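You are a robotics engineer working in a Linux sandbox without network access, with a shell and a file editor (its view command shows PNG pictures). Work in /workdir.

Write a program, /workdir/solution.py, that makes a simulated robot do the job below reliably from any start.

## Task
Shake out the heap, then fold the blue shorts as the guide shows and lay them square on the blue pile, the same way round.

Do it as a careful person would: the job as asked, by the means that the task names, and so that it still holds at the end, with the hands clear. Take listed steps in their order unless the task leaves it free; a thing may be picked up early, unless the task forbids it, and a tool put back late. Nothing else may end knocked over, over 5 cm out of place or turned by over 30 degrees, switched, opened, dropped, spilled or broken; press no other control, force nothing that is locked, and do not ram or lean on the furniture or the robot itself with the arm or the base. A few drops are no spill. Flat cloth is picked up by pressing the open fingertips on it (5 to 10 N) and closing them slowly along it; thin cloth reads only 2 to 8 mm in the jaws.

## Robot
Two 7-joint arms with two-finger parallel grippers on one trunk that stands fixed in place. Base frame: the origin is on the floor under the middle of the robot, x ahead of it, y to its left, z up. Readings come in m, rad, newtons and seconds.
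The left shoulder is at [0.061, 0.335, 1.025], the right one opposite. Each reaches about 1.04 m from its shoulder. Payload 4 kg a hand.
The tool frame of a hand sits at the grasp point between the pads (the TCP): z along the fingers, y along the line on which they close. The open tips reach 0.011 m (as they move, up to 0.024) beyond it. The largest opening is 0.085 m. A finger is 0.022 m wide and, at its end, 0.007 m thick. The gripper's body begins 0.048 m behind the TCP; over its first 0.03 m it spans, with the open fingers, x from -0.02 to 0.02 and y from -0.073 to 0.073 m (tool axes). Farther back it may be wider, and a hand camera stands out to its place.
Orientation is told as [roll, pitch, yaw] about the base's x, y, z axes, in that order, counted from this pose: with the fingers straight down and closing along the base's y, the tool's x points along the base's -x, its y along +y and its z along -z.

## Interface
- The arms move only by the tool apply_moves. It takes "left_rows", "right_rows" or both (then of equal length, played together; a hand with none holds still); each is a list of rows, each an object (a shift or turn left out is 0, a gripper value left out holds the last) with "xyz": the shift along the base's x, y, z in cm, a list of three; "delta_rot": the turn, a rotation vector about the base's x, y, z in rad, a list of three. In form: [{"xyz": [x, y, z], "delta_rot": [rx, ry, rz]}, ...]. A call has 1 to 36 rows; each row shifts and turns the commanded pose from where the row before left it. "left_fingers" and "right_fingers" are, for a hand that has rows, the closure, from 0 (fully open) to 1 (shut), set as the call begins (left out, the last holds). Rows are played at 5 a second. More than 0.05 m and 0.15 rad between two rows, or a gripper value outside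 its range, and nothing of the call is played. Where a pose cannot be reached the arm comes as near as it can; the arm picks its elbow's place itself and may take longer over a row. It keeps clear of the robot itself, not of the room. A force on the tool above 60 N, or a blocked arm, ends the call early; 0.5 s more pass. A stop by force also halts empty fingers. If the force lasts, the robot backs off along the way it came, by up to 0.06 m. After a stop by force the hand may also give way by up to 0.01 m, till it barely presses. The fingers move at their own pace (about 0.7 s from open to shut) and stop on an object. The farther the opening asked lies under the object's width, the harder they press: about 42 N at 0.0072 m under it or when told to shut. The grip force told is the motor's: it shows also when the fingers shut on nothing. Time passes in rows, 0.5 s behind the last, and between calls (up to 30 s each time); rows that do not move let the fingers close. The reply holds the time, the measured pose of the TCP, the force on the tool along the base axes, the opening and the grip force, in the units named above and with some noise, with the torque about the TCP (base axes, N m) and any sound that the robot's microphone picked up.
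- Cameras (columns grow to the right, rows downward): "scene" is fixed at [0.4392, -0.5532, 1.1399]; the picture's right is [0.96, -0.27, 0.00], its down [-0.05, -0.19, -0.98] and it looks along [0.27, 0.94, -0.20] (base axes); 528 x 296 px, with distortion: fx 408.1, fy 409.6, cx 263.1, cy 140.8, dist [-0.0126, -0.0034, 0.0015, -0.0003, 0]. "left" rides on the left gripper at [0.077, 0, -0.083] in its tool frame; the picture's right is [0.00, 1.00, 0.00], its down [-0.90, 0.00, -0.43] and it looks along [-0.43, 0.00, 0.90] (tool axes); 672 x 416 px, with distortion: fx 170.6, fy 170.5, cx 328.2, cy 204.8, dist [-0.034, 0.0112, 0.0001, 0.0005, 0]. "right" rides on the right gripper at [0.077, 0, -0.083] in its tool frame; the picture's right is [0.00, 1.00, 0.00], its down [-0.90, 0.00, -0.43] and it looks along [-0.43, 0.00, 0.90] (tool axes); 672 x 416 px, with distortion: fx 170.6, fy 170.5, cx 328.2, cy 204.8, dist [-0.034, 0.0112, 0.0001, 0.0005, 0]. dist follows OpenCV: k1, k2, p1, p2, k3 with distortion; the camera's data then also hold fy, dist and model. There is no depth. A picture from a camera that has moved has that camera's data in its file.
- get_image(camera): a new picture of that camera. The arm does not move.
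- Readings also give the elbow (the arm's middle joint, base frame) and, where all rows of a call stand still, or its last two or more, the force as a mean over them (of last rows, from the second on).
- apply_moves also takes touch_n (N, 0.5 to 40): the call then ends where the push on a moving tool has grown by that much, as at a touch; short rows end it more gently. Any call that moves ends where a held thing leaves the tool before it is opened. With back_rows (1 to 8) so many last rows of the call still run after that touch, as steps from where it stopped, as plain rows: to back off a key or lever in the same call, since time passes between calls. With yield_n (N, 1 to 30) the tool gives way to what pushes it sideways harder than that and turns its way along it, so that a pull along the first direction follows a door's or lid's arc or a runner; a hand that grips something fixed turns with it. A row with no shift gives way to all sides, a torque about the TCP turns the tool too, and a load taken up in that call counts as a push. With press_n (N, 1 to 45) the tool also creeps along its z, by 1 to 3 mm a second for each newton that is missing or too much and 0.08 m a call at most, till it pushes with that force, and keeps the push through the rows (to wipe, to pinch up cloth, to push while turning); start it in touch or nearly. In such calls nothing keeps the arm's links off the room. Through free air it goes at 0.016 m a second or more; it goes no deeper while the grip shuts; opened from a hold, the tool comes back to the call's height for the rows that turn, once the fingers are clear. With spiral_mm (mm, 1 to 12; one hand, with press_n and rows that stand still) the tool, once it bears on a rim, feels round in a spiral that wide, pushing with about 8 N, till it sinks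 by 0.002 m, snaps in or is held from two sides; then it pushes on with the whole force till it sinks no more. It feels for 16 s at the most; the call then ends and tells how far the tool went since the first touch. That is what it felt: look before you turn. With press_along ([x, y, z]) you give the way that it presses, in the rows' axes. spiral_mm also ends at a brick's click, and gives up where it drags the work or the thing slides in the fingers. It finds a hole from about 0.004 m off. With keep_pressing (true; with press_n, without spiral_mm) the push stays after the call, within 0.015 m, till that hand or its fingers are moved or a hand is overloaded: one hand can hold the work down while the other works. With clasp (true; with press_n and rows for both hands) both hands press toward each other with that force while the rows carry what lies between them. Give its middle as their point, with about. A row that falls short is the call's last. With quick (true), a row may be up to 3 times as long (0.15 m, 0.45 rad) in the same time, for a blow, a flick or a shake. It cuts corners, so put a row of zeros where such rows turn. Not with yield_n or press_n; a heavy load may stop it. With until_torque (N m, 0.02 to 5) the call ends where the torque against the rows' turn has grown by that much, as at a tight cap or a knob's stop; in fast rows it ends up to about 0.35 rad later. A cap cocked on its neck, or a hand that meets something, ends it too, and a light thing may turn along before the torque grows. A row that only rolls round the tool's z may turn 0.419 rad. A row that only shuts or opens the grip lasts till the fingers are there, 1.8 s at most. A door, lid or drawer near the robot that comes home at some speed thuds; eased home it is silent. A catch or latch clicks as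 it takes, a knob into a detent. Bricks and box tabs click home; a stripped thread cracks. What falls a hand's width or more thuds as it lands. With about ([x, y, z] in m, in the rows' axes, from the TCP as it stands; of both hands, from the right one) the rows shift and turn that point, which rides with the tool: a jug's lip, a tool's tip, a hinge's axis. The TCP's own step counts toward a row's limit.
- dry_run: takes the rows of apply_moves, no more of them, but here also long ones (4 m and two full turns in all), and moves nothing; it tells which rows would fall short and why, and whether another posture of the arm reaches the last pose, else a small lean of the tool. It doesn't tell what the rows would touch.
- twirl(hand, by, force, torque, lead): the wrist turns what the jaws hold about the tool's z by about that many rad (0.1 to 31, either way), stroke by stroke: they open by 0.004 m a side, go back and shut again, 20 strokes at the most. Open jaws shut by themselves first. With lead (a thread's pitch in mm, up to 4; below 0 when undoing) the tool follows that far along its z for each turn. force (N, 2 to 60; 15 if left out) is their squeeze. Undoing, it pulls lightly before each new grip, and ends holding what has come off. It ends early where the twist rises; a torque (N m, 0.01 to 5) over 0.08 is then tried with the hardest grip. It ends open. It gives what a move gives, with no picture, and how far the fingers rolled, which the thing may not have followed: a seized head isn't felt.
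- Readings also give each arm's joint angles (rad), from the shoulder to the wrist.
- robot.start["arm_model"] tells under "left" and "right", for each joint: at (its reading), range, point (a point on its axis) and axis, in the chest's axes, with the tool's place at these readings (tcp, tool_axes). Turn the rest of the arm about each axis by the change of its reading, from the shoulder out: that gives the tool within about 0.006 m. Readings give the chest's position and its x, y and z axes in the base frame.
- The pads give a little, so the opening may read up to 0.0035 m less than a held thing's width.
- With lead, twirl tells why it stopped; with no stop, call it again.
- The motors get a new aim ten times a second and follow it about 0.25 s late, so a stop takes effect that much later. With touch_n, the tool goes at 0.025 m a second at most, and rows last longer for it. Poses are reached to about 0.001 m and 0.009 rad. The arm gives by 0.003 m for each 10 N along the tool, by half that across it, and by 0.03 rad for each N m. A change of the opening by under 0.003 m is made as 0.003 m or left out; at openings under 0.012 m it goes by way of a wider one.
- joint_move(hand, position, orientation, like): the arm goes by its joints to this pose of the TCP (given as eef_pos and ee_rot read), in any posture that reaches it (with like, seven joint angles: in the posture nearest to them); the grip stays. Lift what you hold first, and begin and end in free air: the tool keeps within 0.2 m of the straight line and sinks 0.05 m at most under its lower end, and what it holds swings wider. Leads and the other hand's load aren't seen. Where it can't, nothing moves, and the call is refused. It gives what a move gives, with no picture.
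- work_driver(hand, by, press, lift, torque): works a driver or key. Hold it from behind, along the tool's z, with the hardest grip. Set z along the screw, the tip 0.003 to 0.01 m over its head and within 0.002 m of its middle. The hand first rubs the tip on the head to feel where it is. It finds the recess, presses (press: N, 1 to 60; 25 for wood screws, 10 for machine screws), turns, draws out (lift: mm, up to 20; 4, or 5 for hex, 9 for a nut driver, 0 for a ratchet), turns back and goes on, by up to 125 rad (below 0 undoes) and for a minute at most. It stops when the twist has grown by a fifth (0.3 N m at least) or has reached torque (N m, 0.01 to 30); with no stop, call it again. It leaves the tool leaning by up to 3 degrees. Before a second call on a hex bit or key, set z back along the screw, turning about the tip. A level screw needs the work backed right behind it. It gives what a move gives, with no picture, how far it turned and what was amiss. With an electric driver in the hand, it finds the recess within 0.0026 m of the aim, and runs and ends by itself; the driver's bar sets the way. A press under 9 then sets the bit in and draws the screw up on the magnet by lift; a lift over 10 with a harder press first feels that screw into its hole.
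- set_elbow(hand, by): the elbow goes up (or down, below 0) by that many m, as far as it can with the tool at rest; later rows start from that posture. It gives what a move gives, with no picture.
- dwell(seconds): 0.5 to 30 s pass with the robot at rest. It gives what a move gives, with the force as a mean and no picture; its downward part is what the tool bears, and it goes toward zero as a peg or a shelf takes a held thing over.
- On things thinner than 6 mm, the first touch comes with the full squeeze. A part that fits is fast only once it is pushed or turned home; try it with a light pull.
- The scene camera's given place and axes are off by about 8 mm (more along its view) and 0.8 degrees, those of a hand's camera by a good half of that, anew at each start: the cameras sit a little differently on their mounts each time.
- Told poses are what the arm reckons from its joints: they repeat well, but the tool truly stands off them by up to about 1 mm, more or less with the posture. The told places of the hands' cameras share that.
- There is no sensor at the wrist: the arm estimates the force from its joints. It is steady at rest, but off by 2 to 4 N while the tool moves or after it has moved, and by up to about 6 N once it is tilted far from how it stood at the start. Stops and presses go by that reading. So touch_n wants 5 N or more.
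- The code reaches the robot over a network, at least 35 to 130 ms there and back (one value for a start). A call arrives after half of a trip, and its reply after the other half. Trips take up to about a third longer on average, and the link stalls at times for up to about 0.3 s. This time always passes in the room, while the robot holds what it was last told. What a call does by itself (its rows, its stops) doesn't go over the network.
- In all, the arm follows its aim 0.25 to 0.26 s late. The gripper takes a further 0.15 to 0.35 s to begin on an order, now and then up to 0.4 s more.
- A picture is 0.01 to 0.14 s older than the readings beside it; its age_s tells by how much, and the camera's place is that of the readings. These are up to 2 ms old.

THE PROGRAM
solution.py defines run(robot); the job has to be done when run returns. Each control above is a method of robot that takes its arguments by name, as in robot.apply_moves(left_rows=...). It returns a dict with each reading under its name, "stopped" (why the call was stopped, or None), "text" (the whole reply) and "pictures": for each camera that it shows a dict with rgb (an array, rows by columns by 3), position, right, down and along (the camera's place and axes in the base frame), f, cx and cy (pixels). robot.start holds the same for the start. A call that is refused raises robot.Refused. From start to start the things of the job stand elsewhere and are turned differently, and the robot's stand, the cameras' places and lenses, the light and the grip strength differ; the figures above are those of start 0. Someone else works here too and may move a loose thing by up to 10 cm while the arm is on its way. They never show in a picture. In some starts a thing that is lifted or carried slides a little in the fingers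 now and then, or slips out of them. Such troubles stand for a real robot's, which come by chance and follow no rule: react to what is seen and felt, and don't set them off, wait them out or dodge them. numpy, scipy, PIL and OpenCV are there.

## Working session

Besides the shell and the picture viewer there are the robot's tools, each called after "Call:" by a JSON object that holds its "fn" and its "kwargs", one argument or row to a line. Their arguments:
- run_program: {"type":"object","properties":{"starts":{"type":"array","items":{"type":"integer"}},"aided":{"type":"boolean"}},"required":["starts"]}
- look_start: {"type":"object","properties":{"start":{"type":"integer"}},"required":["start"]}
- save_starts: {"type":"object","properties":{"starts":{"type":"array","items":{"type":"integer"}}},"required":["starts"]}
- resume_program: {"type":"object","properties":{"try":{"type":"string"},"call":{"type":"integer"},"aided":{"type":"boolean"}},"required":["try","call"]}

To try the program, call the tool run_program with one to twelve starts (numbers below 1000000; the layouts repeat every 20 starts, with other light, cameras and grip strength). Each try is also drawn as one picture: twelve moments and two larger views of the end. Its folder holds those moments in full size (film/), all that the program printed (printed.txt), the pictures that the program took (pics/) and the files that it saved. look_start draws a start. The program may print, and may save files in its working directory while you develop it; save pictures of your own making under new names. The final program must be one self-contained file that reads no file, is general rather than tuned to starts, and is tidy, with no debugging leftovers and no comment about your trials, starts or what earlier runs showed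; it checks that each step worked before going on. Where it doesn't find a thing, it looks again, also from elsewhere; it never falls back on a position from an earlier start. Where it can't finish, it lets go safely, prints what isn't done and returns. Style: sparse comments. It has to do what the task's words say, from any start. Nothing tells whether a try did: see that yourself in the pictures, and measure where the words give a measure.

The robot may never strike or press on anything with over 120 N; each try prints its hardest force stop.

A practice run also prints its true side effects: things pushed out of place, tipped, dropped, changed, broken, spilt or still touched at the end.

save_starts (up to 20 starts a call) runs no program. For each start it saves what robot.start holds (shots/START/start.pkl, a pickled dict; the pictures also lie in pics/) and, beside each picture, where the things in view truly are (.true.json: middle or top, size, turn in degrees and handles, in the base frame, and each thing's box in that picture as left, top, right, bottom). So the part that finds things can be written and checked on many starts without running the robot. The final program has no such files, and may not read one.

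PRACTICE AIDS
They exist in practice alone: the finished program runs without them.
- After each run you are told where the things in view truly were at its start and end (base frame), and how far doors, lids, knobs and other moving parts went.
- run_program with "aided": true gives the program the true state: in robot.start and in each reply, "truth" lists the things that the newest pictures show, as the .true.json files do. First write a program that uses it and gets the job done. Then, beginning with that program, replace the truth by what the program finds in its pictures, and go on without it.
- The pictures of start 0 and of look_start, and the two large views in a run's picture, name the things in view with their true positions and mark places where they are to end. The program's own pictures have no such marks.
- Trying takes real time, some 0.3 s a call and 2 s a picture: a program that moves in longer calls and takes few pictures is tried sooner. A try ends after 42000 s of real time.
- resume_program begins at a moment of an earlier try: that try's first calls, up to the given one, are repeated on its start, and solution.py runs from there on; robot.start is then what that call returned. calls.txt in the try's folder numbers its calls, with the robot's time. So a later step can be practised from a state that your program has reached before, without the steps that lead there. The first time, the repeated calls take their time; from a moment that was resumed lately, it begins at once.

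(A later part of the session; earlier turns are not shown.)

```bash
cd /workdir && cat dev/lg.py dev/tv.py dev/pl.py dev/f2.py; cat src/z_res.py
```

```text
import sys,re,ast,glob
f=glob.glob(f"runs/{sys.argv[1]}_start{sys.argv[2]}/**/log.txt",recursive=True)[0]
lo,hi=(int(sys.argv[3]),int(sys.argv[4])) if len(sys.argv)>3 else (0,9999)
for l in open(f):
    m=re.match(r"#(\d+) t=(\d+)   \. (\w+) (\[\[.*?\]\]\]) ?(.*)",l)
    n=int(l.split()[0][1:])
    if not lo<=n<=hi: continue
    if m:
        d=ast.literal_eval(m[4]); s=''
        for h in d: s+=' | %.3f %.3f %.3f w%.1f F%d q %s'%(*h[0],h[1],sum(x*x for x in h[2])**.5,' '.join('%.1f'%q for q in h[3]))
        e=m[5].replace("hand out of reach, approached as far as the arm can:","").replace("the arm would meet the other arm","ARM").replace("short by","")
        print('#'+m[1],m[2]+s,e[:230])
    else: print(l.strip()[:230])
"""tv.py RUN spec [box] [res] [cols] ; spec = start:tag[:k],... (start * = all; tag may be pN; k index or *), top views -> v/b.png"""
import sys,glob,os,re; sys.path.insert(0,'dev')
from viz import *
def pics(r): return [os.path.basename(f)[:-4] for f in sorted(glob.glob(r+'/pics/*.png')) if not os.path.basename(f).startswith('000')]
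def tags(r):
    out=[]
    for l in open(r+'/log.txt'):
        m=re.match(r"#(\d+) t=(\d+) (\w+) p(\d+) ?(.*)",l)
        if m: out.append((m[3],int(m[4]),int(m[2]),m[5]))
    return out
def runs(R,st='*'): return sorted(glob.glob(f"runs/{R}_start{st}"),key=lambda r:int(r.split('start')[1]))
if __name__=="__main__":
    R=sys.argv[1]
    box=[float(a) for a in sys.argv[3].split(',')] if len(sys.argv)>3 and sys.argv[3]!='-' else [0.38,1.0,-0.80,-0.04]
    res=float(sys.argv[4]) if len(sys.argv)>4 else 0.0017
    cols=int(sys.argv[5]) if len(sys.argv)>5 else 4
    z=float(sys.argv[6]) if len(sys.argv)>6 else 0.74
    a=[]
    for sp in sys.argv[2].split(','):
        st,tag,*k=sp.split(':')
        for r in runs(R,st):
            ps=pics(r)
            if re.fullmatch(r'p-?\d+',tag): T=[(tag,int(tag[1:]),0,'')]
            else:
                T=[t for t in tags(r) if t[0]==tag]
                if k and k[0]!='*': T=T[int(k[0]):][:1]
            for t in T:
                p=load(r,ps[t[1]])
                if 'scene' in ps[t[1]] or (len(k)>1 and k[1]=='raw'):
                    H,W=len(np.arange(box[1],box[0],-res)),len(np.arange(box[3],box[2],-res))
                    im=np.zeros((H,W,3),np.uint8); s=cv2.resize(p['rgb'][:,:,::-1],(W,int(W*p['rgb'].shape[0]/p['rgb'].shape[1]))); im[:len(s)]=s[:H]
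                else: im=ortho(p,z=z,x=box[:2],y=box[2:],res=res)
                im=cv2.convertScaleAbs(im,alpha=170/max(60,np.percentile(im.mean(2),75)))
                cv2.putText(im,f"s{r.split('start')[1]} {t[0]} p{t[1]} t{t[2]}",(40,30),0,0.55,(0,0,255),2); a.append(im)
    cols=min(cols,len(a))
    while len(a)%cols: a.append(a[0]*0)
    cv2.imwrite('v/b.png',np.vstack([np.hstack(a[i:i+cols]) for i in range(0,len(a),cols)]))
import sys; exec(open('dev/env.py').read())
R=sys.argv[1]
for r in tv.runs(R):
    ls=lines(r); o=[]
    tp=[l for l in ls if 'true [[[' in l]
    pose=None
    if tp: c,yaw=ast.literal_eval(tp[0].split('true ')[1])[0]; pose=vec(c[0],c[1],np.radians(yaw+90))
    for i,l in enumerate(ls):
        m=re.match(r"#\d+ t=(\d+) (laid2|placed|pat|side) p",l)
        if m:
            z=ls[i+1].split()[-1] if 'true' in ls[i+1] else '?'
            if m[2]=='placed':
                v=vals(l); o.append(f"\n    t{m[1]} out {np.round(np.array(v[0][::2])*1000).astype(int).tolist()} b{v[1]:.2f} z{z}")
                if pose is not None and z!='?':
                    t=ast.literal_eval('['+re.sub(r"\] \[","], [",re.search(r"true (\[\[.*\])",ls[i+1])[1])+']')
                    o.append(str(np.round(local(np.array(t[0]+[t[1]])[:,:2],pose)*1000).astype(int).tolist()).replace(' ',''))
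            elif m[2]=='side': o.append(f"{z}({vals(l)[0][0]:.3f},{vals(l)[0][1]:.3f})")
    print(r.split('start')[1],' '.join(o))
import sys; exec(open('dev/env.py').read())
for R in sys.argv[1].split(','):
  for r in tv.runs(R):
    ls=lines(r); on=False
    for i,l in enumerate(ls):
        if re.match(r"#\d+ t=\d+ fold2 p",l):
            v=vals(l)
            if v[1] is None: continue
            pose=np.array(v[1][0]); m=re.search(r"true (\[\[.*?\]\])",ls[i+1]); on=True
            t=np.array(ast.literal_eval(m[1])); lo=np.argsort(t[:2,2]); c=np.round(local(t[:,:2],pose)*1000).astype(int)
            out=[l.split()[0],'H',c[:2].tolist(),'w%d'%(1000*norm(np.array(v[1][1][0])-v[1][1][1]))]; continue
        if on:
            m=re.match(r"#(\d+) t=(\d+)   \. (\w+) (\[\[.*?\]\]\]) ?(.*)",l)
            if m:
                d=ast.literal_eval(m[4])
                if d[0][1]<25: out.append('[%.1f|%.1f z%d]'%(d[0][1],d[1][1],1000*d[1][0][2]-700))
            if re.match(r"#\d+ t=\d+ hang2 p",l):
                t=np.array(ast.literal_eval(re.search(r"true (\[\[.*?\]\])",ls[i+1])[1])); out.append('DROP' if t[:2,2].min()<0.83 else 'ok')
            if ' laid2 ' in l or ' STEP ' in l: on=False; print(r[5:].replace('_start',':').ljust(7),*out)


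CASES = {12: (vec(0.65, 0.044, 0.147), {'left': vec(0.005, 0.002, 0.001), 'right': vec(-0.002, -0.001, -0.0)}, 0.1105, 0.199),
         8: (vec(0.672, 0.033, 0.019), {'left': vec(-0.002, -0.004, -0.0), 'right': vec(-0.001, -0.002, -0.0)}, 0.115, 0.208)}


def run(robot):
    spy = Spy(robot, 9000)
    job = Job(spy)
    arms = job.arms
    job.pile, arms.camera_error, left, span = CASES[12 if robot.start["clock"] > 200 else 8]
    arms.holding = set(HANDS)
    def top():
        t = [t for t in spy.truth or [] if t["name"] == "blue shorts"]
        print(t[0]["top_z"] if t else None, end=" ")
    try:
        job.lay(partial(job.on_fold, (left, left - span)), 0.075)
        arms.follow([job.hover()], gaps=both(0.0))
        job.note("pat"); top()
        for rnd, (gap, force) in enumerate(((0.0, 0), (0.02, 9))):
            print("| round", rnd, end=" ")
            for x, y in ((-0.122, -0.11), (-0.085, -0.10), (-0.045, -0.088), (-0.005, -0.072), (0.035, -0.055), (0.075, -0.035), (0.115, -0.022)):
                job.pat({"left": [x, 0.135], "right": [x, y]}, gap, force); top()
            arms.follow([job.hover()])
            job.side_views()
            arms.follow([job.hover(), {"rows": 4}], gaps=both(0.02))
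        job.inspect()
    except Exception:
        print(traceback.format_exc()[-700:])
    print("real", int(time.time() - T0))
```

```bash
cd /workdir && find runs -name '*.png' | grep -v film.png | wc -l; find runs -type d -name pics | head; ls shots | head -30; ls v | head -50; cat dev/env.py; python3 dev/f2.py 030,033; python3 dev/pl.py 033
```

```text
0
0
1
10
11
12
13
14
15
16
17
18
19
2
3
4
5
6
7
8
9
a.png
all_left.png
all_right.png
all_scene.png
b.png
c.png
log.txt
import sys,re,ast,glob,numpy as np,cv2
sys.path.insert(0,'dev'); import viz,tv
exec(open('src/a_base.py').read()+open('src/b_see.py').read()+open('src/c_arm.py').read()+open('src/d_job.py').read(),globals())
def L(run,k):
    p=viz.load(run,tv.pics(run)[k])
    for q in ("position","right","down","along"): p[q]=np.array(p[q])
    return p
def lines(run): return open(run+'/log.txt').read().split('\n')
def vals(l): 
    s=re.sub(r"^#\d+ t=\d+ +\w+ (p\d+ )?","",l)
    return ast.literal_eval("["+re.sub(r"(?<=[\]\w}]) (?=[\[\w{-])",", ",s)+"]")
def cam_err(run):
    for l in lines(run):
        if ' calib ' in l: return {k:np.array(v) for k,v in vals(l)[0].items()}
    return both(np.zeros(3))
def station_view(run,k,hand,z=TABLE+0.005,shots=2):
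    return View([dict(p,position=p['position']-station(0)[1]@cam_err(run)[hand]) for p in (L(run,i) for i in range(k-shots+1,k+1))],z)
def pile_at(run,k):
    best=None
    for l in lines(run):
        m=re.match(r"#\d+ t=\d+ pile p(\d+) ",l)
        if m and int(m[1])<=k and vals(l)[1]>0.6: best=np.array(vals(l)[0])
    return best
_pile_at,_cam_err=pile_at,cam_err
def _src(run):
    m=re.search(r'start(\d+)',run); return 'runs/030_start'+m[1]
def pile_at(run,k):
    p=_pile_at(run,k); return p if p is not None else _pile_at(_src(run),30)
def cam_err(run):
    return _cam_err(run if any(' calib ' in l for l in lines(run)) else _src(run))
030:1   #82 H [[469, 227], [464, 288]] w265 [8.5|14.0 z64] [7.5|10.0 z392] DROP [7.5|10.0 z97]
030:4   #82 H [[478, 232], [448, 292]] w269 [10.8|10.3 z64] [9.2|9.7 z389] ok [9.2|9.7 z96]
030:7   #80 H [[474, 248], [456, 289]] w268 [8.5|10.8 z64] [7.1|7.6 z390] ok [7.1|6.4 z99]
030:8   #76 H [[478, 254], [464, 278]] w264 [10.7|12.6 z63] [9.6|7.0 z390] ok [9.6|7.0 z95]
030:10  #80 H [[482, 260], [438, 287]] w273 [11.2|9.2 z63] [10.8|7.9 z387] ok [10.0|7.6 z99]
030:11  #76 H [[473, 272], [447, 279]] w262 [10.5|7.7 z63] [8.8|6.6 z389] ok [8.8|6.6 z99]
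030:12  #90 H [[478, 269], [456, 275]] w255 [9.5|8.8 z65] [8.8|6.8 z389] ok [8.3|6.8 z97]
030:13  #135 H [[472, 238], [464, 277]] w268 [8.8|8.5 z63] [8.0|8.0 z390] ok [8.0|8.5 z97]
030:15  #95 H [[446, 197], [456, 262]] w254 [7.6|8.4 z63] [6.7|8.0 z390] ok [6.7|7.1 z99]
030:16  #81 H [[478, 237], [462, 275]] w258 [8.7|8.7 z64] [6.4|6.1 z393] ok [6.4|5.2 z98]
030:17  #94 H [[479, 255], [465, 286]] w261 [7.6|8.9 z63] [6.9|6.9 z390] ok [6.9|6.9 z100]
033:0   #128 H [[468, 266], [471, 276]] w263 [9.9|6.8 z63] [9.1|6.8 z386] ok [9.1|6.8 z98]
033:1   #82 H [[468, 227], [468, 283]] w269 [9.5|8.8 z63] [7.5|7.5 z391] ok [7.5|7.3 z101]
033:2   #211 H [[485, 283], [476, 263]] w258 [9.2|10.4 z65] [7.2|9.6 z390] ok [7.2|9.6 z98]
033:3   #81 H [[473, 261], [451, 282]] w265 [9.6|8.5 z64] [8.1|6.8 z391] ok [8.1|6.8 z99]
033:5   #91 H [[479, 261], [445, 285]] w275 [10.4|6.8 z63] [9.4|6.5 z389] ok [9.4|6.5 z98]
033:6   #76 H [[468, 238], [447, 270]] w255 [9.6|10.7 z65] [6.3|9.6 z389] ok [6.3|9.6 z96]
033:9   #108 H [[459, 208], [464, 258]] w254 [9.6|8.9 z64] [7.0|7.0 z389] DROP [7.0|3.7 z96]
033:9   #209 H [[449, 285], [482, 275]] w261 [9.6|7.8 z64] [7.0|7.0 z388] ok [6.7|7.0 z98]
033:10  #83 H [[462, 245], [459, 279]] w271 [10.0|8.4 z64] [8.4|7.6 z390] ok [8.4|7.6 z97]
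033:14  #173 H [[461, 276], [474, 242]] w254 [7.7|12.2 z65] [6.4|9.0 z389] ok [6.4|8.3 z97]
033:15  #94 H [[480, 276], [470, 280]] w260 [10.5|9.7 z64] [8.8|8.0 z389] ok [8.8|6.7 z99]
033:18  #94 H [[484, 265], [431, 272]] w269 [11.5|12.5 z64] [6.7|9.1 z392] DROP [6.7|9.1 z95]
033:18  #181 H [[466, 272], [474, 266]] w252 [10.3|10.8 z63] [9.6|7.7 z390] ok [9.6|6.7 z98]
033:19  #168 H [[444, 212], [473, 283]] w262 [9.6|10.4 z64] [8.8|8.8 z390] DROP [8.4|8.8 z96]
0 
    t344 out [-2, -1, -4, 6] b1.00 z0.803 [[40,-139],[50,-149],[125,-36],[128,-17],[124,161]] 0.793(0.792,0.794) 
    t398 out [-5, -2, -5, 5] b1.00 z0.793 [[38,-143],[50,-150],[127,-37],[128,-18],[125,161]]
1 
    t209 out [4, 12, -1, -4] b0.98 z0.801 [[76,-111],[51,-146],[133,-20],[141,-16],[133,159]] 0.794(0.796,0.794) 
    t261 out [4, 12, -2, -4] b0.98 z0.794 [[75,-111],[50,-147],[133,-22],[141,-14],[131,161]]
2 
    t498 out [14, 10, 2, -8] b1.00 z0.81 [[90,-129],[45,-109],[121,-14],[142,0],[137,157]]
3 
    t202 out [11, 19, 1, -11] b1.00 z0.804 [[78,-106],[35,-130],[144,0],[137,-6],[137,162]] 0.802(0.801,0.797) 0.801(0.800,0.796) 0.801(0.800,0.797) 
    t343 out [11, 20, -3, -12] b1.00 z0.801 [[76,-109],[36,-135],[145,0],[137,-6],[133,164]]
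5 
    t259 out [2, -7, -6, -2] b1.00 z0.807 [[82,-126],[27,-149],[129,-29],[127,-27],[128,154]] 0.796(0.794,0.793) 
    t312 out [0, -6, -5, 1] b1.00 z0.796 [[79,-129],[27,-151],[129,-31],[126,-27],[127,154]]
6 
    t205 out [25, 5, -4, -5] b1.00 z0.811 [[68,-104],[26,-134],[146,-24],[146,-4],[137,88]]
9 
    t288 out [23, 51, -1, -13] b1.00 z0.805 [[171,87],[49,-104],[133,0],[162,136],[118,177]] 
    t500 out [4, -3, -1, -12] b0.83 z0.807 [[17,-133],[72,-127],[129,-23],[118,-9],[139,150]]
10 
    t214 out [9, 7, 0, 3] b1.00 z0.807 [[70,-140],[34,-146],[125,-16],[135,-13],[124,160]] 0.801(0.800,0.797) 0.8(0.800,0.797) 0.8(0.800,0.797) 
    t358 out [7, 11, 0, 4] b1.00 z0.8 [[67,-144],[27,-147],[122,-16],[136,-14],[123,162]]
14 
    t394 out [9, 5, -3, -6] b0.99 z0.814 [[43,-140],[72,-110],[122,-15],[133,-14],[140,155]] 0.809(0.812,0.810) 0.808(0.811,0.809)
15 
    t238 out [4, 12, -5, 0] b1.00 z0.804 [[75,-139],[42,-142],[133,-14],[145,2],[118,169]] 0.797(0.794,0.792) 
    t288 out [3, 13, -4, 4] b1.00 z0.797 [[72,-140],[39,-146],[132,-12],[145,3],[119,172]]
18 
    t245 out [24, 40, -3, -11] b0.92 z0.803 [[80,84],[12,-113],[137,-15],[153,109],[135,164]] 
    t432 out [8, 16, -2, -6] b1.00 z0.803 [[44,-123],[63,-136],[142,5],[122,-11],[123,163]] 0.798(0.823,0.796) 0.797(0.821,0.795)
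19 
    t354 out [23, 40, 2, -11] b1.00 z0.803 [[87,72],[73,-116],[124,-10],[159,125],[126,168]]
```

```bash
cd /workdir && for s in 0 1 2 3 5 6 9 10 14 15 18 19; do echo "== $s"; cat runs/033_start$s/printed.txt | cut -c1-900; done
```

```text
== 0
#0 t=0 0 {'bite': 0.056, 'inset': 0.034} begin pick_up take shake_out @111(0.56) spread @136(0.54) pick_up take shake_out @197(0.52) hang_by @227(0.72) spread @251(0.90) fold_legs @295(0.46) fold_onto_pile smooth @344 @398 | OK real 5868
== 1
#0 t=0 1 {'bite': 0.056, 'inset': 0.046} begin pick_up take shake_out @113(0.66) spread @135(0.91) fold_legs @182(0.46) fold_onto_pile smooth @209 @261 | OK real 3498
== 2
#0 t=0 2 {'bite': 0.056, 'inset': 0.034} begin pick_up take shake_out @117(0.61) spread @140(0.90) fold_legs #82 t=185 TROUBLE the cloth left the fingers recover shake_out @227(0.35) pick_up take shake_out @283(0.42) pick_up take shake_out @335(0.63) hang_by @368(0.56) hang_by @397(0.65) spread @419(0.89) fold_legs @471(0.48) fold_onto_pile smooth @498 | LACK real 7645
== 3
#0 t=0 3 {'bite': 0.056, 'inset': 0.046} begin pick_up take shake_out @107(0.60) spread @132(0.88) fold_legs @175(0.47) fold_onto_pile smooth @202 @343 pick_up take_off_pile shake_out @399(0.59) spread @424(0.65) hang_by #179 t=443 TROUBLE the cloth left the fingers recover shake_out @506(0.61) spread | LACK real 7075
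== 5
#0 t=0 5 {'bite': 0.056, 'inset': 0.046} begin pick_up take shake_out #37 t=113 TROUBLE the cloth left the fingers recover shake_out @160(0.62) spread @187(0.90) fold_legs @232(0.47) fold_onto_pile smooth @259 @312 | OK real 4756
== 6
#0 t=0 6 {'bite': 0.056, 'inset': 0.034} begin pick_up take shake_out @116(0.56) spread @140(0.89) fold_legs @176(0.47) fold_onto_pile smooth @205 pick_up take_off_pile shake_out @263(0.53) hang_by @292(0.63) hang_by @323(0.56) pick_up take shake_out @375(0.30) pick_up take shake_out @428(0.37) pick_up take shake_out @479(0.72) spread @502(0.87) spread | LACK real 7694
== 9
#0 t=0 9 {'bite': 0.056, 'inset': 0.046} begin pick_up take shake_out @133(0.56) hang_by @166(0.54) hang_by @196(0.69) spread @217(0.86) fold_legs @256(0.45) fold_onto_pile smooth @288 pick_up take_off_pile shake_out @346(0.51) hang_by @379(0.71) spread @400(0.86) spread @421(0.87) fold_legs @471(0.46) fold_onto_pile smooth @500 | LACK real 7644
== 10
#0 t=0 10 {'bite': 0.056, 'inset': 0.034} begin pick_up take shake_out @112(0.62) spread @139(0.90) fold_legs @187(0.46) fold_onto_pile smooth @214 @358 | OK real 4470
== 14
#0 t=0 14 {'bite': 0.056, 'inset': 0.034} begin pick_up take shake_out #20 t=48 TROUBLE the cloth left the fingers recover @50(0.29) pick_up take shake_out @124(0.65) spread @146(0.84) spread @170(0.82) fold_legs @212(0.50) fold_onto_pile pick_up take shake_out @270(0.67) hang_by @301(0.72) spread @324(0.90) fold_legs @367(0.45) fold_onto_pile smooth @394 | LACK real 6813
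== 15
#0 t=0 15 {'bite': 0.056, 'inset': 0.046} begin pick_up take shake_out @111(0.49) hang_by @140(0.62) spread @164(0.89) fold_legs @207(0.47) fold_onto_pile smooth @238 @288 | OK real 4036
== 18
#0 t=0 18 {'bite': 0.056, 'inset': 0.034} begin pick_up take shake_out @114(0.55) hang_by @145(0.71) spread @168(0.88) fold_legs @215(0.47) fold_onto_pile smooth @245 pick_up take_off_pile shake_out @303(0.51) hang_by @335(0.75) spread @358(0.88) fold_legs @404(0.45) fold_onto_pile smooth @432 | LACK real 7060
== 19
#0 t=0 19 {'bite': 0.056, 'inset': 0.046} begin pick_up take shake_out #29 t=72 TROUBLE the cloth left the fingers recover @75(0.25) pick_up take_off_pile #43 t=91 TROUBLE a pinch caught no cloth recover @97(0.25) pick_up take_off_pile #58 t=111 TROUBLE a pinch caught no cloth recover @117(0.25) pick_up take_off_pile #74 t=134 TROUBLE a pinch caught no cloth recover @140(0.25) pick_up take_off_pile shake_out @201(0.65) hang_by @228(0.55) hang_by @258(0.67) spread @282(0.90) fold_legs @326(0.46) fold_onto_pile smooth @354 pick_up take_off_pile shake_out @437(0.41) pick_up take shake_out @493(0.67) spread @517(0.87) spread | LACK real 7157
```

```bash
cd /workdir && python3 dev/lg.py 033 19 24 95 | cut -c1-260
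```

```text
#24 t=59 trailed p6 [0.604, 0.362] 0.0 1.0
#24 t=59     true [[0.659, 0.483, 0.736], [0.657, 0.768, 0.757], [0.755, 0.761, 0.828], [0.707, 0.436, 0.736]] [0.752, 0.607, 0.736] 0.31 0.959
#25 61 | 0.715 0.707 0.949 w4.8 F3 q -0.6 1.0 -0.1 0.6 0.1 1.3 -0.0 | 0.614 0.371 0.764 w45.2 F1 q 0.7 1.5 -0.9 0.6 1.1 0.6 -0.3 
#26 62 | 0.715 0.707 0.949 w4.8 F2 q -0.6 1.0 -0.1 0.6 0.1 1.3 -0.0 | 0.614 0.371 0.763 w45.6 F6 q 0.7 1.5 -0.9 0.6 1.1 0.6 -0.3 
#27 68 | 0.715 0.707 0.949 w4.8 F2 q -0.6 1.0 -0.1 0.6 0.1 1.3 -0.0 | 0.615 0.373 0.763 w5.2 F8 q 0.7 1.5 -0.9 0.6 1.1 0.6 -0.3 
#28 70 | 0.715 0.707 0.949 w60.4 F3 q -0.6 1.0 -0.1 0.6 0.1 1.3 -0.0 | 0.615 0.373 0.763 w5.2 F8 q 0.7 1.5 -0.9 0.6 1.1 0.6 -0.3 
#29 72 | 0.616 0.618 1.139 w85.3 F2 q -0.5 0.7 -0.1 0.6 0.1 1.7 -0.0 | 0.585 0.034 1.467 w0.0 F2 q 0.1 0.4 -1.2 0.7 0.8 1.2 -0.3 ['stopped in row 12 (right hand): the held thing left the tool; the commanded pose is now the measured one']
#29 t=72 TROUBLE the cloth left the fingers
#29 t=72 STEP recover
#30 75 | 0.540 0.078 1.160 w85.3 F2 q 0.4 0.5 -0.3 0.9 0.3 1.6 -0.6 | 0.540 -0.421 1.160 w85.3 F1 q -0.9 0.5 -1.2 1.2 0.5 1.6 -0.2 
#31 t=75 pile p7 [0.664, 0.051, -0.165] 0.663
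#31 t=75     true [[[0.659, 0.049, 0.759], -99.0], [[0.65, 0.054, 0.743], -100.0]]
#33 t=75 survey p9 0.015
#33 t=75     true [[0.468, 0.006, 0.744], [0.541, 0.253, 0.736], [0.661, 0.147, 0.768], [0.626, -0.038, 0.777]] [0.614, 0.043, 0.768] 0.25 0.854
#33 t=75 band p9 None 0.545
#33 t=75     true [[0.468, 0.006, 0.744], [0.541, 0.253, 0.736], [0.661, 0.147, 0.768], [0.626, -0.038, 0.777]] [0.614, 0.043, 0.768] 0.25 0.854
#33 t=75 nowaist p9 0.545
#33 t=75     true [[0.468, 0.006, 0.744], [0.541, 0.253, 0.736], [0.661, 0.147, 0.768], [0.626, -0.038, 0.777]] [0.614, 0.043, 0.768] 0.25 0.854
#33 t=75 STEP pick_up
#34 78 | 0.541 0.419 1.160 w85.3 F2 q -0.4 0.3 -0.2 1.2 0.0 1.5 0.2 | 0.540 -0.420 1.160 w85.3 F1 q -0.9 0.5 -1.2 1.2 0.5 1.6 -0.2 
#36 t=78 STEP take_off_pile
#37 80 | 0.540 0.082 1.160 w85.3 F1 q 0.4 0.5 -0.3 0.9 0.3 1.6 -0.6 | 0.540 -0.420 1.160 w85.3 F2 q -0.9 0.5 -1.2 1.2 0.5 1.6 -0.2 
#38 83 | 0.540 0.448 1.160 w85.3 F2 q -0.4 0.3 -0.2 1.2 0.0 1.5 0.2 | 0.540 -0.420 1.160 w85.3 F1 q -0.9 0.5 -1.2 1.2 0.5 1.6 -0.2 
#39 86 | 0.540 0.448 1.161 w85.3 F2 q -0.4 0.3 -0.2 1.2 0.0 1.5 0.2 | 0.763 0.055 0.803 w50.4 F1 q 0.5 1.3 -0.6 0.5 1.0 1.2 -1.1 
#40 87 | 0.540 0.448 1.161 w85.3 F2 q -0.4 0.3 -0.2 1.2 0.0 1.5 0.2 | 0.763 0.054 0.793 w50.4 F2 q 0.5 1.3 -0.6 0.6 1.0 1.2 -1.1 
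#41 88 | 0.540 0.448 1.161 w85.3 F2 q -0.4 0.3 -0.2 1.2 0.0 1.5 0.2 | 0.763 0.054 0.789 w50.8 F6 q 0.5 1.3 -0.6 0.6 1.0 1.1 -1.1 
#42 89 | 0.540 0.448 1.161 w85.3 F2 q -0.4 0.3 -0.2 1.2 0.0 1.5 0.2 | 0.763 0.055 0.788 w50.8 F8 q 0.5 1.3 -0.6 0.6 1.0 1.1 -1.1 
#43 91 | 0.540 0.448 1.161 w85.3 F2 q -0.4 0.3 -0.2 1.2 0.0 1.5 0.2 | 0.764 0.055 0.791 w0.0 F8 q 0.5 1.3 -0.6 0.6 1.0 1.1 -1.1 
#43 t=91 TROUBLE a pinch caught no cloth
#43 t=91 STEP recover
#44 92 | 0.540 0.448 1.161 w85.3 F2 q -0.4 0.3 -0.2 1.2 0.0 1.5 0.2 | 0.763 0.052 0.844 w0.0 F2 q 0.4 1.2 -0.8 0.7 1.0 1.1 -0.7 ['stopped in row 2 (right hand): the held thing left the tool; the commanded pose is now the measured one']
#45 93 | 0.540 0.448 1.161 w85.3 F3 q -0.4 0.3 -0.2 1.2 0.0 1.5 0.2 | 0.765 0.050 0.911 w0.0 F2 q 0.3 1.2 -1.0 0.6 1.0 1.2 -0.3 
#46 97 | 0.540 0.083 1.159 w85.3 F3 q 0.3 0.5 -0.4 0.9 0.3 1.6 -0.6 | 0.540 -0.420 1.160 w85.3 F1 q -0.9 0.5 -1.2 1.2 0.5 1.6 -0.2 
#47 t=97 pile p12 [0.665, 0.051, -0.164] 0.663
#47 t=97     true [[[0.659, 0.049, 0.759], -99.0], [[0.65, 0.054, 0.743], -100.0]]
#49 t=97 survey p14 0.015
#49 t=97     true [[0.468, 0.006, 0.744], [0.541, 0.253, 0.736], [0.661, 0.147, 0.768], [0.626, -0.038, 0.777]] [0.614, 0.043, 0.768] 0.25 0.853
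#49 t=97 band p14 None 0.571
#49 t=97     true [[0.468, 0.006, 0.744], [0.541, 0.253, 0.736], [0.661, 0.147, 0.768], [0.626, -0.038, 0.777]] [0.614, 0.043, 0.768] 0.25 0.853
#49 t=97 nowaist p14 0.571
#49 t=97     true [[0.468, 0.006, 0.744], [0.541, 0.253, 0.736], [0.661, 0.147, 0.768], [0.626, -0.038, 0.777]] [0.614, 0.043, 0.768] 0.25 0.853
#49 t=97 STEP pick_up
#50 99 | 0.540 0.418 1.160 w85.3 F3 q -0.4 0.3 -0.2 1.2 0.0 1.5 0.2 | 0.540 -0.420 1.160 w85.3 F1 q -0.9 0.5 -1.2 1.2 0.5 1.6 -0.2 
#52 t=99 STEP take_off_pile
#53 102 | 0.540 0.082 1.161 w85.3 F2 q 0.3 0.5 -0.4 0.9 0.3 1.6 -0.6 | 0.540 -0.420 1.160 w85.3 F2 q -0.9 0.5 -1.2 1.2 0.5 1.6 -0.2 
#54 104 | 0.541 0.448 1.159 w85.3 F3 q -0.4 0.3 -0.2 1.2 0.0 1.5 0.2 | 0.540 -0.420 1.160 w85.3 F1 q -0.9 0.5 -1.2 1.2 0.5 1.6 -0.2 
#55 107 | 0.541 0.448 1.159 w85.3 F2 q -0.4 0.3 -0.2 1.2 0.0 1.5 0.2 | 0.668 -0.052 0.801 w50.0 F1 q 0.2 1.2 -0.8 0.8 0.8 1.3 -0.9 
#56 108 | 0.541 0.448 1.159 w85.3 F2 q -0.4 0.3 -0.2 1.2 0.0 1.5 0.2 | 0.668 -0.051 0.790 w50.0 F1 q 0.2 1.2 -0.8 0.8 0.8 1.3 -0.9 
#57 109 | 0.541 0.448 1.159 w85.3 F2 q -0.4 0.3 -0.2 1.2 0.0 1.5 0.2 | 0.668 -0.051 0.787 w50.4 F5 q 0.2 1.2 -0.8 0.8 0.8 1.3 -0.9 
#58 111 | 0.541 0.448 1.160 w85.3 F1 q -0.4 0.3 -0.2 1.2 0.0 1.5 0.2 | 0.669 -0.052 0.789 w0.0 F8 q 0.2 1.2 -0.8 0.8 0.8 1.3 -0.9 
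#58 t=111 TROUBLE a pinch caught no cloth
#58 t=111 STEP recover
#59 112 | 0.541 0.448 1.159 w85.3 F1 q -0.4 0.3 -0.2 1.2 0.0 1.5 0.2 | 0.669 -0.051 0.858 w0.0 F2 q 0.2 1.2 -0.9 0.7 0.8 1.5 -0.5 ['stopped in row 2 (right hand): the held thing left the tool; the commanded pose is now the measured one']
#60 114 | 0.541 0.448 1.159 w85.3 F1 q -0.4 0.3 -0.2 1.2 0.0 1.5 0.2 | 0.669 -0.052 0.909 w0.0 F2 q 0.2 1.1 -1.0 0.6 0.8 1.6 -0.3 
#61 117 | 0.540 0.082 1.160 w85.3 F1 q 0.4 0.5 -0.3 0.9 0.3 1.6 -0.6 | 0.540 -0.421 1.161 w85.3 F1 q -0.9 0.5 -1.3 1.2 0.5 1.6 -0.2 
#62 t=117 pile p17 [0.665, 0.051, -0.163] 0.663
#62 t=117     true [[[0.659, 0.049, 0.759], -99.0], [[0.65, 0.054, 0.743], -100.0]]
#64 t=117 survey p19 0.015
#64 t=117     true [[0.468, 0.006, 0.744], [0.541, 0.253, 0.736], [0.661, 0.147, 0.768], [0.626, -0.038, 0.777]] [0.614, 0.043, 0.768] 0.25 0.853
#64 t=117 band p19 None 0.62
#64 t=117     true [[0.468, 0.006, 0.744], [0.541, 0.253, 0.736], [0.661, 0.147, 0.768], [0.626, -0.038, 0.777]] [0.614, 0.043, 0.768] 0.25 0.853
#64 t=117 nowaist p19 0.62
#64 t=117     true [[0.468, 0.006, 0.744], [0.541, 0.253, 0.736], [0.661, 0.147, 0.768], [0.626, -0.038, 0.777]] [0.614, 0.043, 0.768] 0.25 0.853
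#64 t=117 STEP pick_up
#65 120 | 0.539 0.419 1.160 w85.3 F2 q -0.3 0.3 -0.2 1.2 0.0 1.5 0.2 | 0.540 -0.420 1.159 w85.3 F1 q -0.9 0.5 -1.3 1.2 0.5 1.6 -0.2 
#67 t=120 STEP take_off_pile
#68 123 | 0.541 0.083 1.160 w85.3 F1 q 0.4 0.5 -0.3 0.9 0.3 1.6 -0.6 | 0.540 -0.420 1.160 w85.3 F1 q -0.9 0.5 -1.3 1.2 0.5 1.6 -0.2 
#69 125 | 0.539 0.448 1.160 w85.3 F3 q -0.4 0.3 -0.2 1.2 0.0 1.5 0.2 | 0.540 -0.420 1.160 w85.3 F1 q -0.9 0.5 -1.3 1.2 0.5 1.6 -0.2 
#70 129 | 0.540 0.448 1.160 w85.3 F3 q -0.4 0.3 -0.2 1.2 0.0 1.5 0.2 | 0.778 0.154 0.804 w50.4 F1 q 0.6 1.4 -0.6 0.6 1.3 1.0 -1.2 
#71 130 | 0.540 0.448 1.160 w85.3 F3 q -0.4 0.3 -0.2 1.2 0.0 1.5 0.2 | 0.778 0.154 0.793 w50.4 F1 q 0.6 1.4 -0.6 0.6 1.3 0.9 -1.2 
#72 131 | 0.540 0.448 1.160 w85.3 F3 q -0.4 0.3 -0.2 1.2 0.0 1.5 0.2 | 0.778 0.154 0.789 w50.8 F4 q 0.6 1.4 -0.6 0.6 1.3 0.9 -1.2 
#73 132 | 0.540 0.448 1.160 w85.3 F3 q -0.4 0.3 -0.2 1.2 0.0 1.5 0.2 | 0.777 0.154 0.788 w50.8 F8 q 0.6 1.4 -0.6 0.6 1.3 0.9 -1.2 
#74 134 | 0.540 0.448 1.160 w85.3 F3 q -0.4 0.3 -0.2 1.2 0.0 1.5 0.2 | 0.779 0.153 0.790 w0.0 F9 q 0.6 1.4 -0.6 0.6 1.3 0.9 -1.2 
#74 t=134 TROUBLE a pinch caught no cloth
#74 t=134 STEP recover
#75 135 | 0.540 0.448 1.160 w85.3 F2 q -0.4 0.3 -0.2 1.2 0.0 1.5 0.2 | 0.779 0.150 0.841 w0.0 F2 q 0.5 1.3 -0.8 0.7 1.2 0.9 -0.8 ['stopped in row 2 (right hand): the held thing left the tool; the commanded pose is now the measured one']
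#76 136 | 0.540 0.448 1.160 w85.3 F2 q -0.4 0.3 -0.2 1.2 0.0 1.5 0.2 | 0.781 0.147 0.910 w0.0 F3 q 0.4 1.2 -1.0 0.7 1.1 0.9 -0.4 
#77 140 | 0.540 0.083 1.160 w85.3 F2 q 0.4 0.5 -0.3 0.9 0.3 1.6 -0.6 | 0.540 -0.420 1.161 w85.3 F2 q -0.9 0.5 -1.3 1.2 0.6 1.6 -0.3 
#78 t=140 pile p22 [0.666, 0.052, -0.157] 0.652
#78 t=140     true [[[0.661, 0.051, 0.759], -99.0], [[0.651, 0.055, 0.743], -100.0]]
#80 t=140 survey p24 0.015
#80 t=140     true [[0.468, 0.006, 0.744], [0.541, 0.253, 0.736], [0.661, 0.148, 0.768], [0.628, -0.037, 0.777]] [0.615, 0.044, 0.768] 0.25 0.852
#80 t=140 band p24 None 0.563
#80 t=140     true [[0.468, 0.006, 0.744], [0.541, 0.253, 0.736], [0.661, 0.148, 0.768], [0.628, -0.037, 0.777]] [0.615, 0.044, 0.768] 0.25 0.852
#80 t=140 nowaist p24 0.563
#80 t=140     true [[0.468, 0.006, 0.744], [0.541, 0.253, 0.736], [0.661, 0.148, 0.768], [0.628, -0.037, 0.777]] [0.615, 0.044, 0.768] 0.25 0.852
#80 t=140 STEP pick_up
#81 142 | 0.539 0.420 1.160 w85.3 F2 q -0.3 0.3 -0.2 1.2 0.0 1.5 0.2 | 0.540 -0.420 1.160 w85.3 F2 q -0.9 0.5 -1.3 1.2 0.6 1.6 -0.3 
#83 t=142 STEP take_off_pile
#84 144 | 0.540 0.082 1.160 w85.3 F1 q 0.4 0.5 -0.3 0.9 0.3 1.6 -0.6 | 0.540 -0.419 1.161 w85.3 F2 q -0.9 0.5 -1.3 1.2 0.6 1.6 -0.3 
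#85 146 | 0.540 0.449 1.159 w85.3 F2 q -0.4 0.3 -0.2 1.2 0.0 1.5 0.2 | 0.540 -0.420 1.160 w85.3 F2 q -0.9 0.5 -1.3 1.2 0.6 1.6 -0.3 
#86 148 | 0.541 0.449 1.160 w85.3 F2 q -0.4 0.3 -0.2 1.2 0.0 1.5 0.2 | 0.554 -0.011 0.801 w50.4 F1 q 0.2 1.1 -0.9 1.2 0.8 1.2 -1.2 
#87 150 | 0.540 0.449 1.160 w85.3 F2 q -0.4 0.3 -0.2 1.2 0.0 1.5 0.2 | 0.555 -0.010 0.794 w50.4 F4 q 0.2 1.1 -0.9 1.3 0.8 1.2 -1.2 
#88 151 | 0.540 0.449 1.160 w85.3 F2 q -0.4 0.3 -0.2 1.2 0.0 1.5 0.2 | 0.556 -0.010 0.793 w50.8 F6 q 0.2 1.1 -0.9 1.3 0.8 1.1 -1.2 
#89 154 | 0.540 0.449 1.160 w85.3 F2 q -0.4 0.3 -0.2 1.2 0.0 1.5 0.2 | 0.556 -0.010 0.796 w3.6 F9 q 0.2 1.1 -0.9 1.3 0.8 1.2 -1.2 
#89 t=154 STEP shake_out
#90 165 | 0.616 0.620 1.139 w85.3 F2 q -0.5 0.7 -0.0 0.6 -0.0 1.7 0.0 | 0.692 -0.369 1.188 w3.6 F3 q -0.4 0.8 -1.2 0.6 0.9 1.7 -0.3 
#91 167 | 0.616 0.620 1.140 w85.3 F2 q -0.5 0.7 -0.0 0.6 -0.0 1.7 0.0 | 0.870 -0.673 0.947 w3.6 F3 q -0.6 1.2 -1.1 0.6 1.2 1.0 -0.4 
#92 171 | 0.461 -0.146 1.040 w85.3 F1 q 0.7 0.5 -0.4 1.4 0.5 0.9 -0.7 | 0.868 -0.676 0.944 w3.6 F2 q -0.6 1.2 -1.1 0.6 1.2 1.0 -0.3 
#93 t=171 trailed p27 [0.72, -0.29] 0.0 1.0
#93 t=171     true [[0.887, -0.725, 0.856], [0.737, -0.261, 0.749], [0.742, -0.421, 0.736], [0.671, -0.464, 0.766]] [0.669, -0.461, 0.736] 0.29 0.949
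#94 174 | 0.728 -0.299 0.763 w45.2 F3 q 0.6 1.4 -0.5 0.6 0.6 0.5 -0.1 | 0.868 -0.677 0.944 w3.6 F2 q -0.6 1.2 -1.1 0.6 1.2 1.0 -0.3 
#95 175 | 0.728 -0.300 0.762 w45.6 F6 q 0.6 1.4 -0.5 0.6 0.6 0.5 -0.1 | 0.868 -0.677 0.944 w3.6 F1 q -0.6 1.2 -1.1 0.6 1.2 1.0 -0.3 
```

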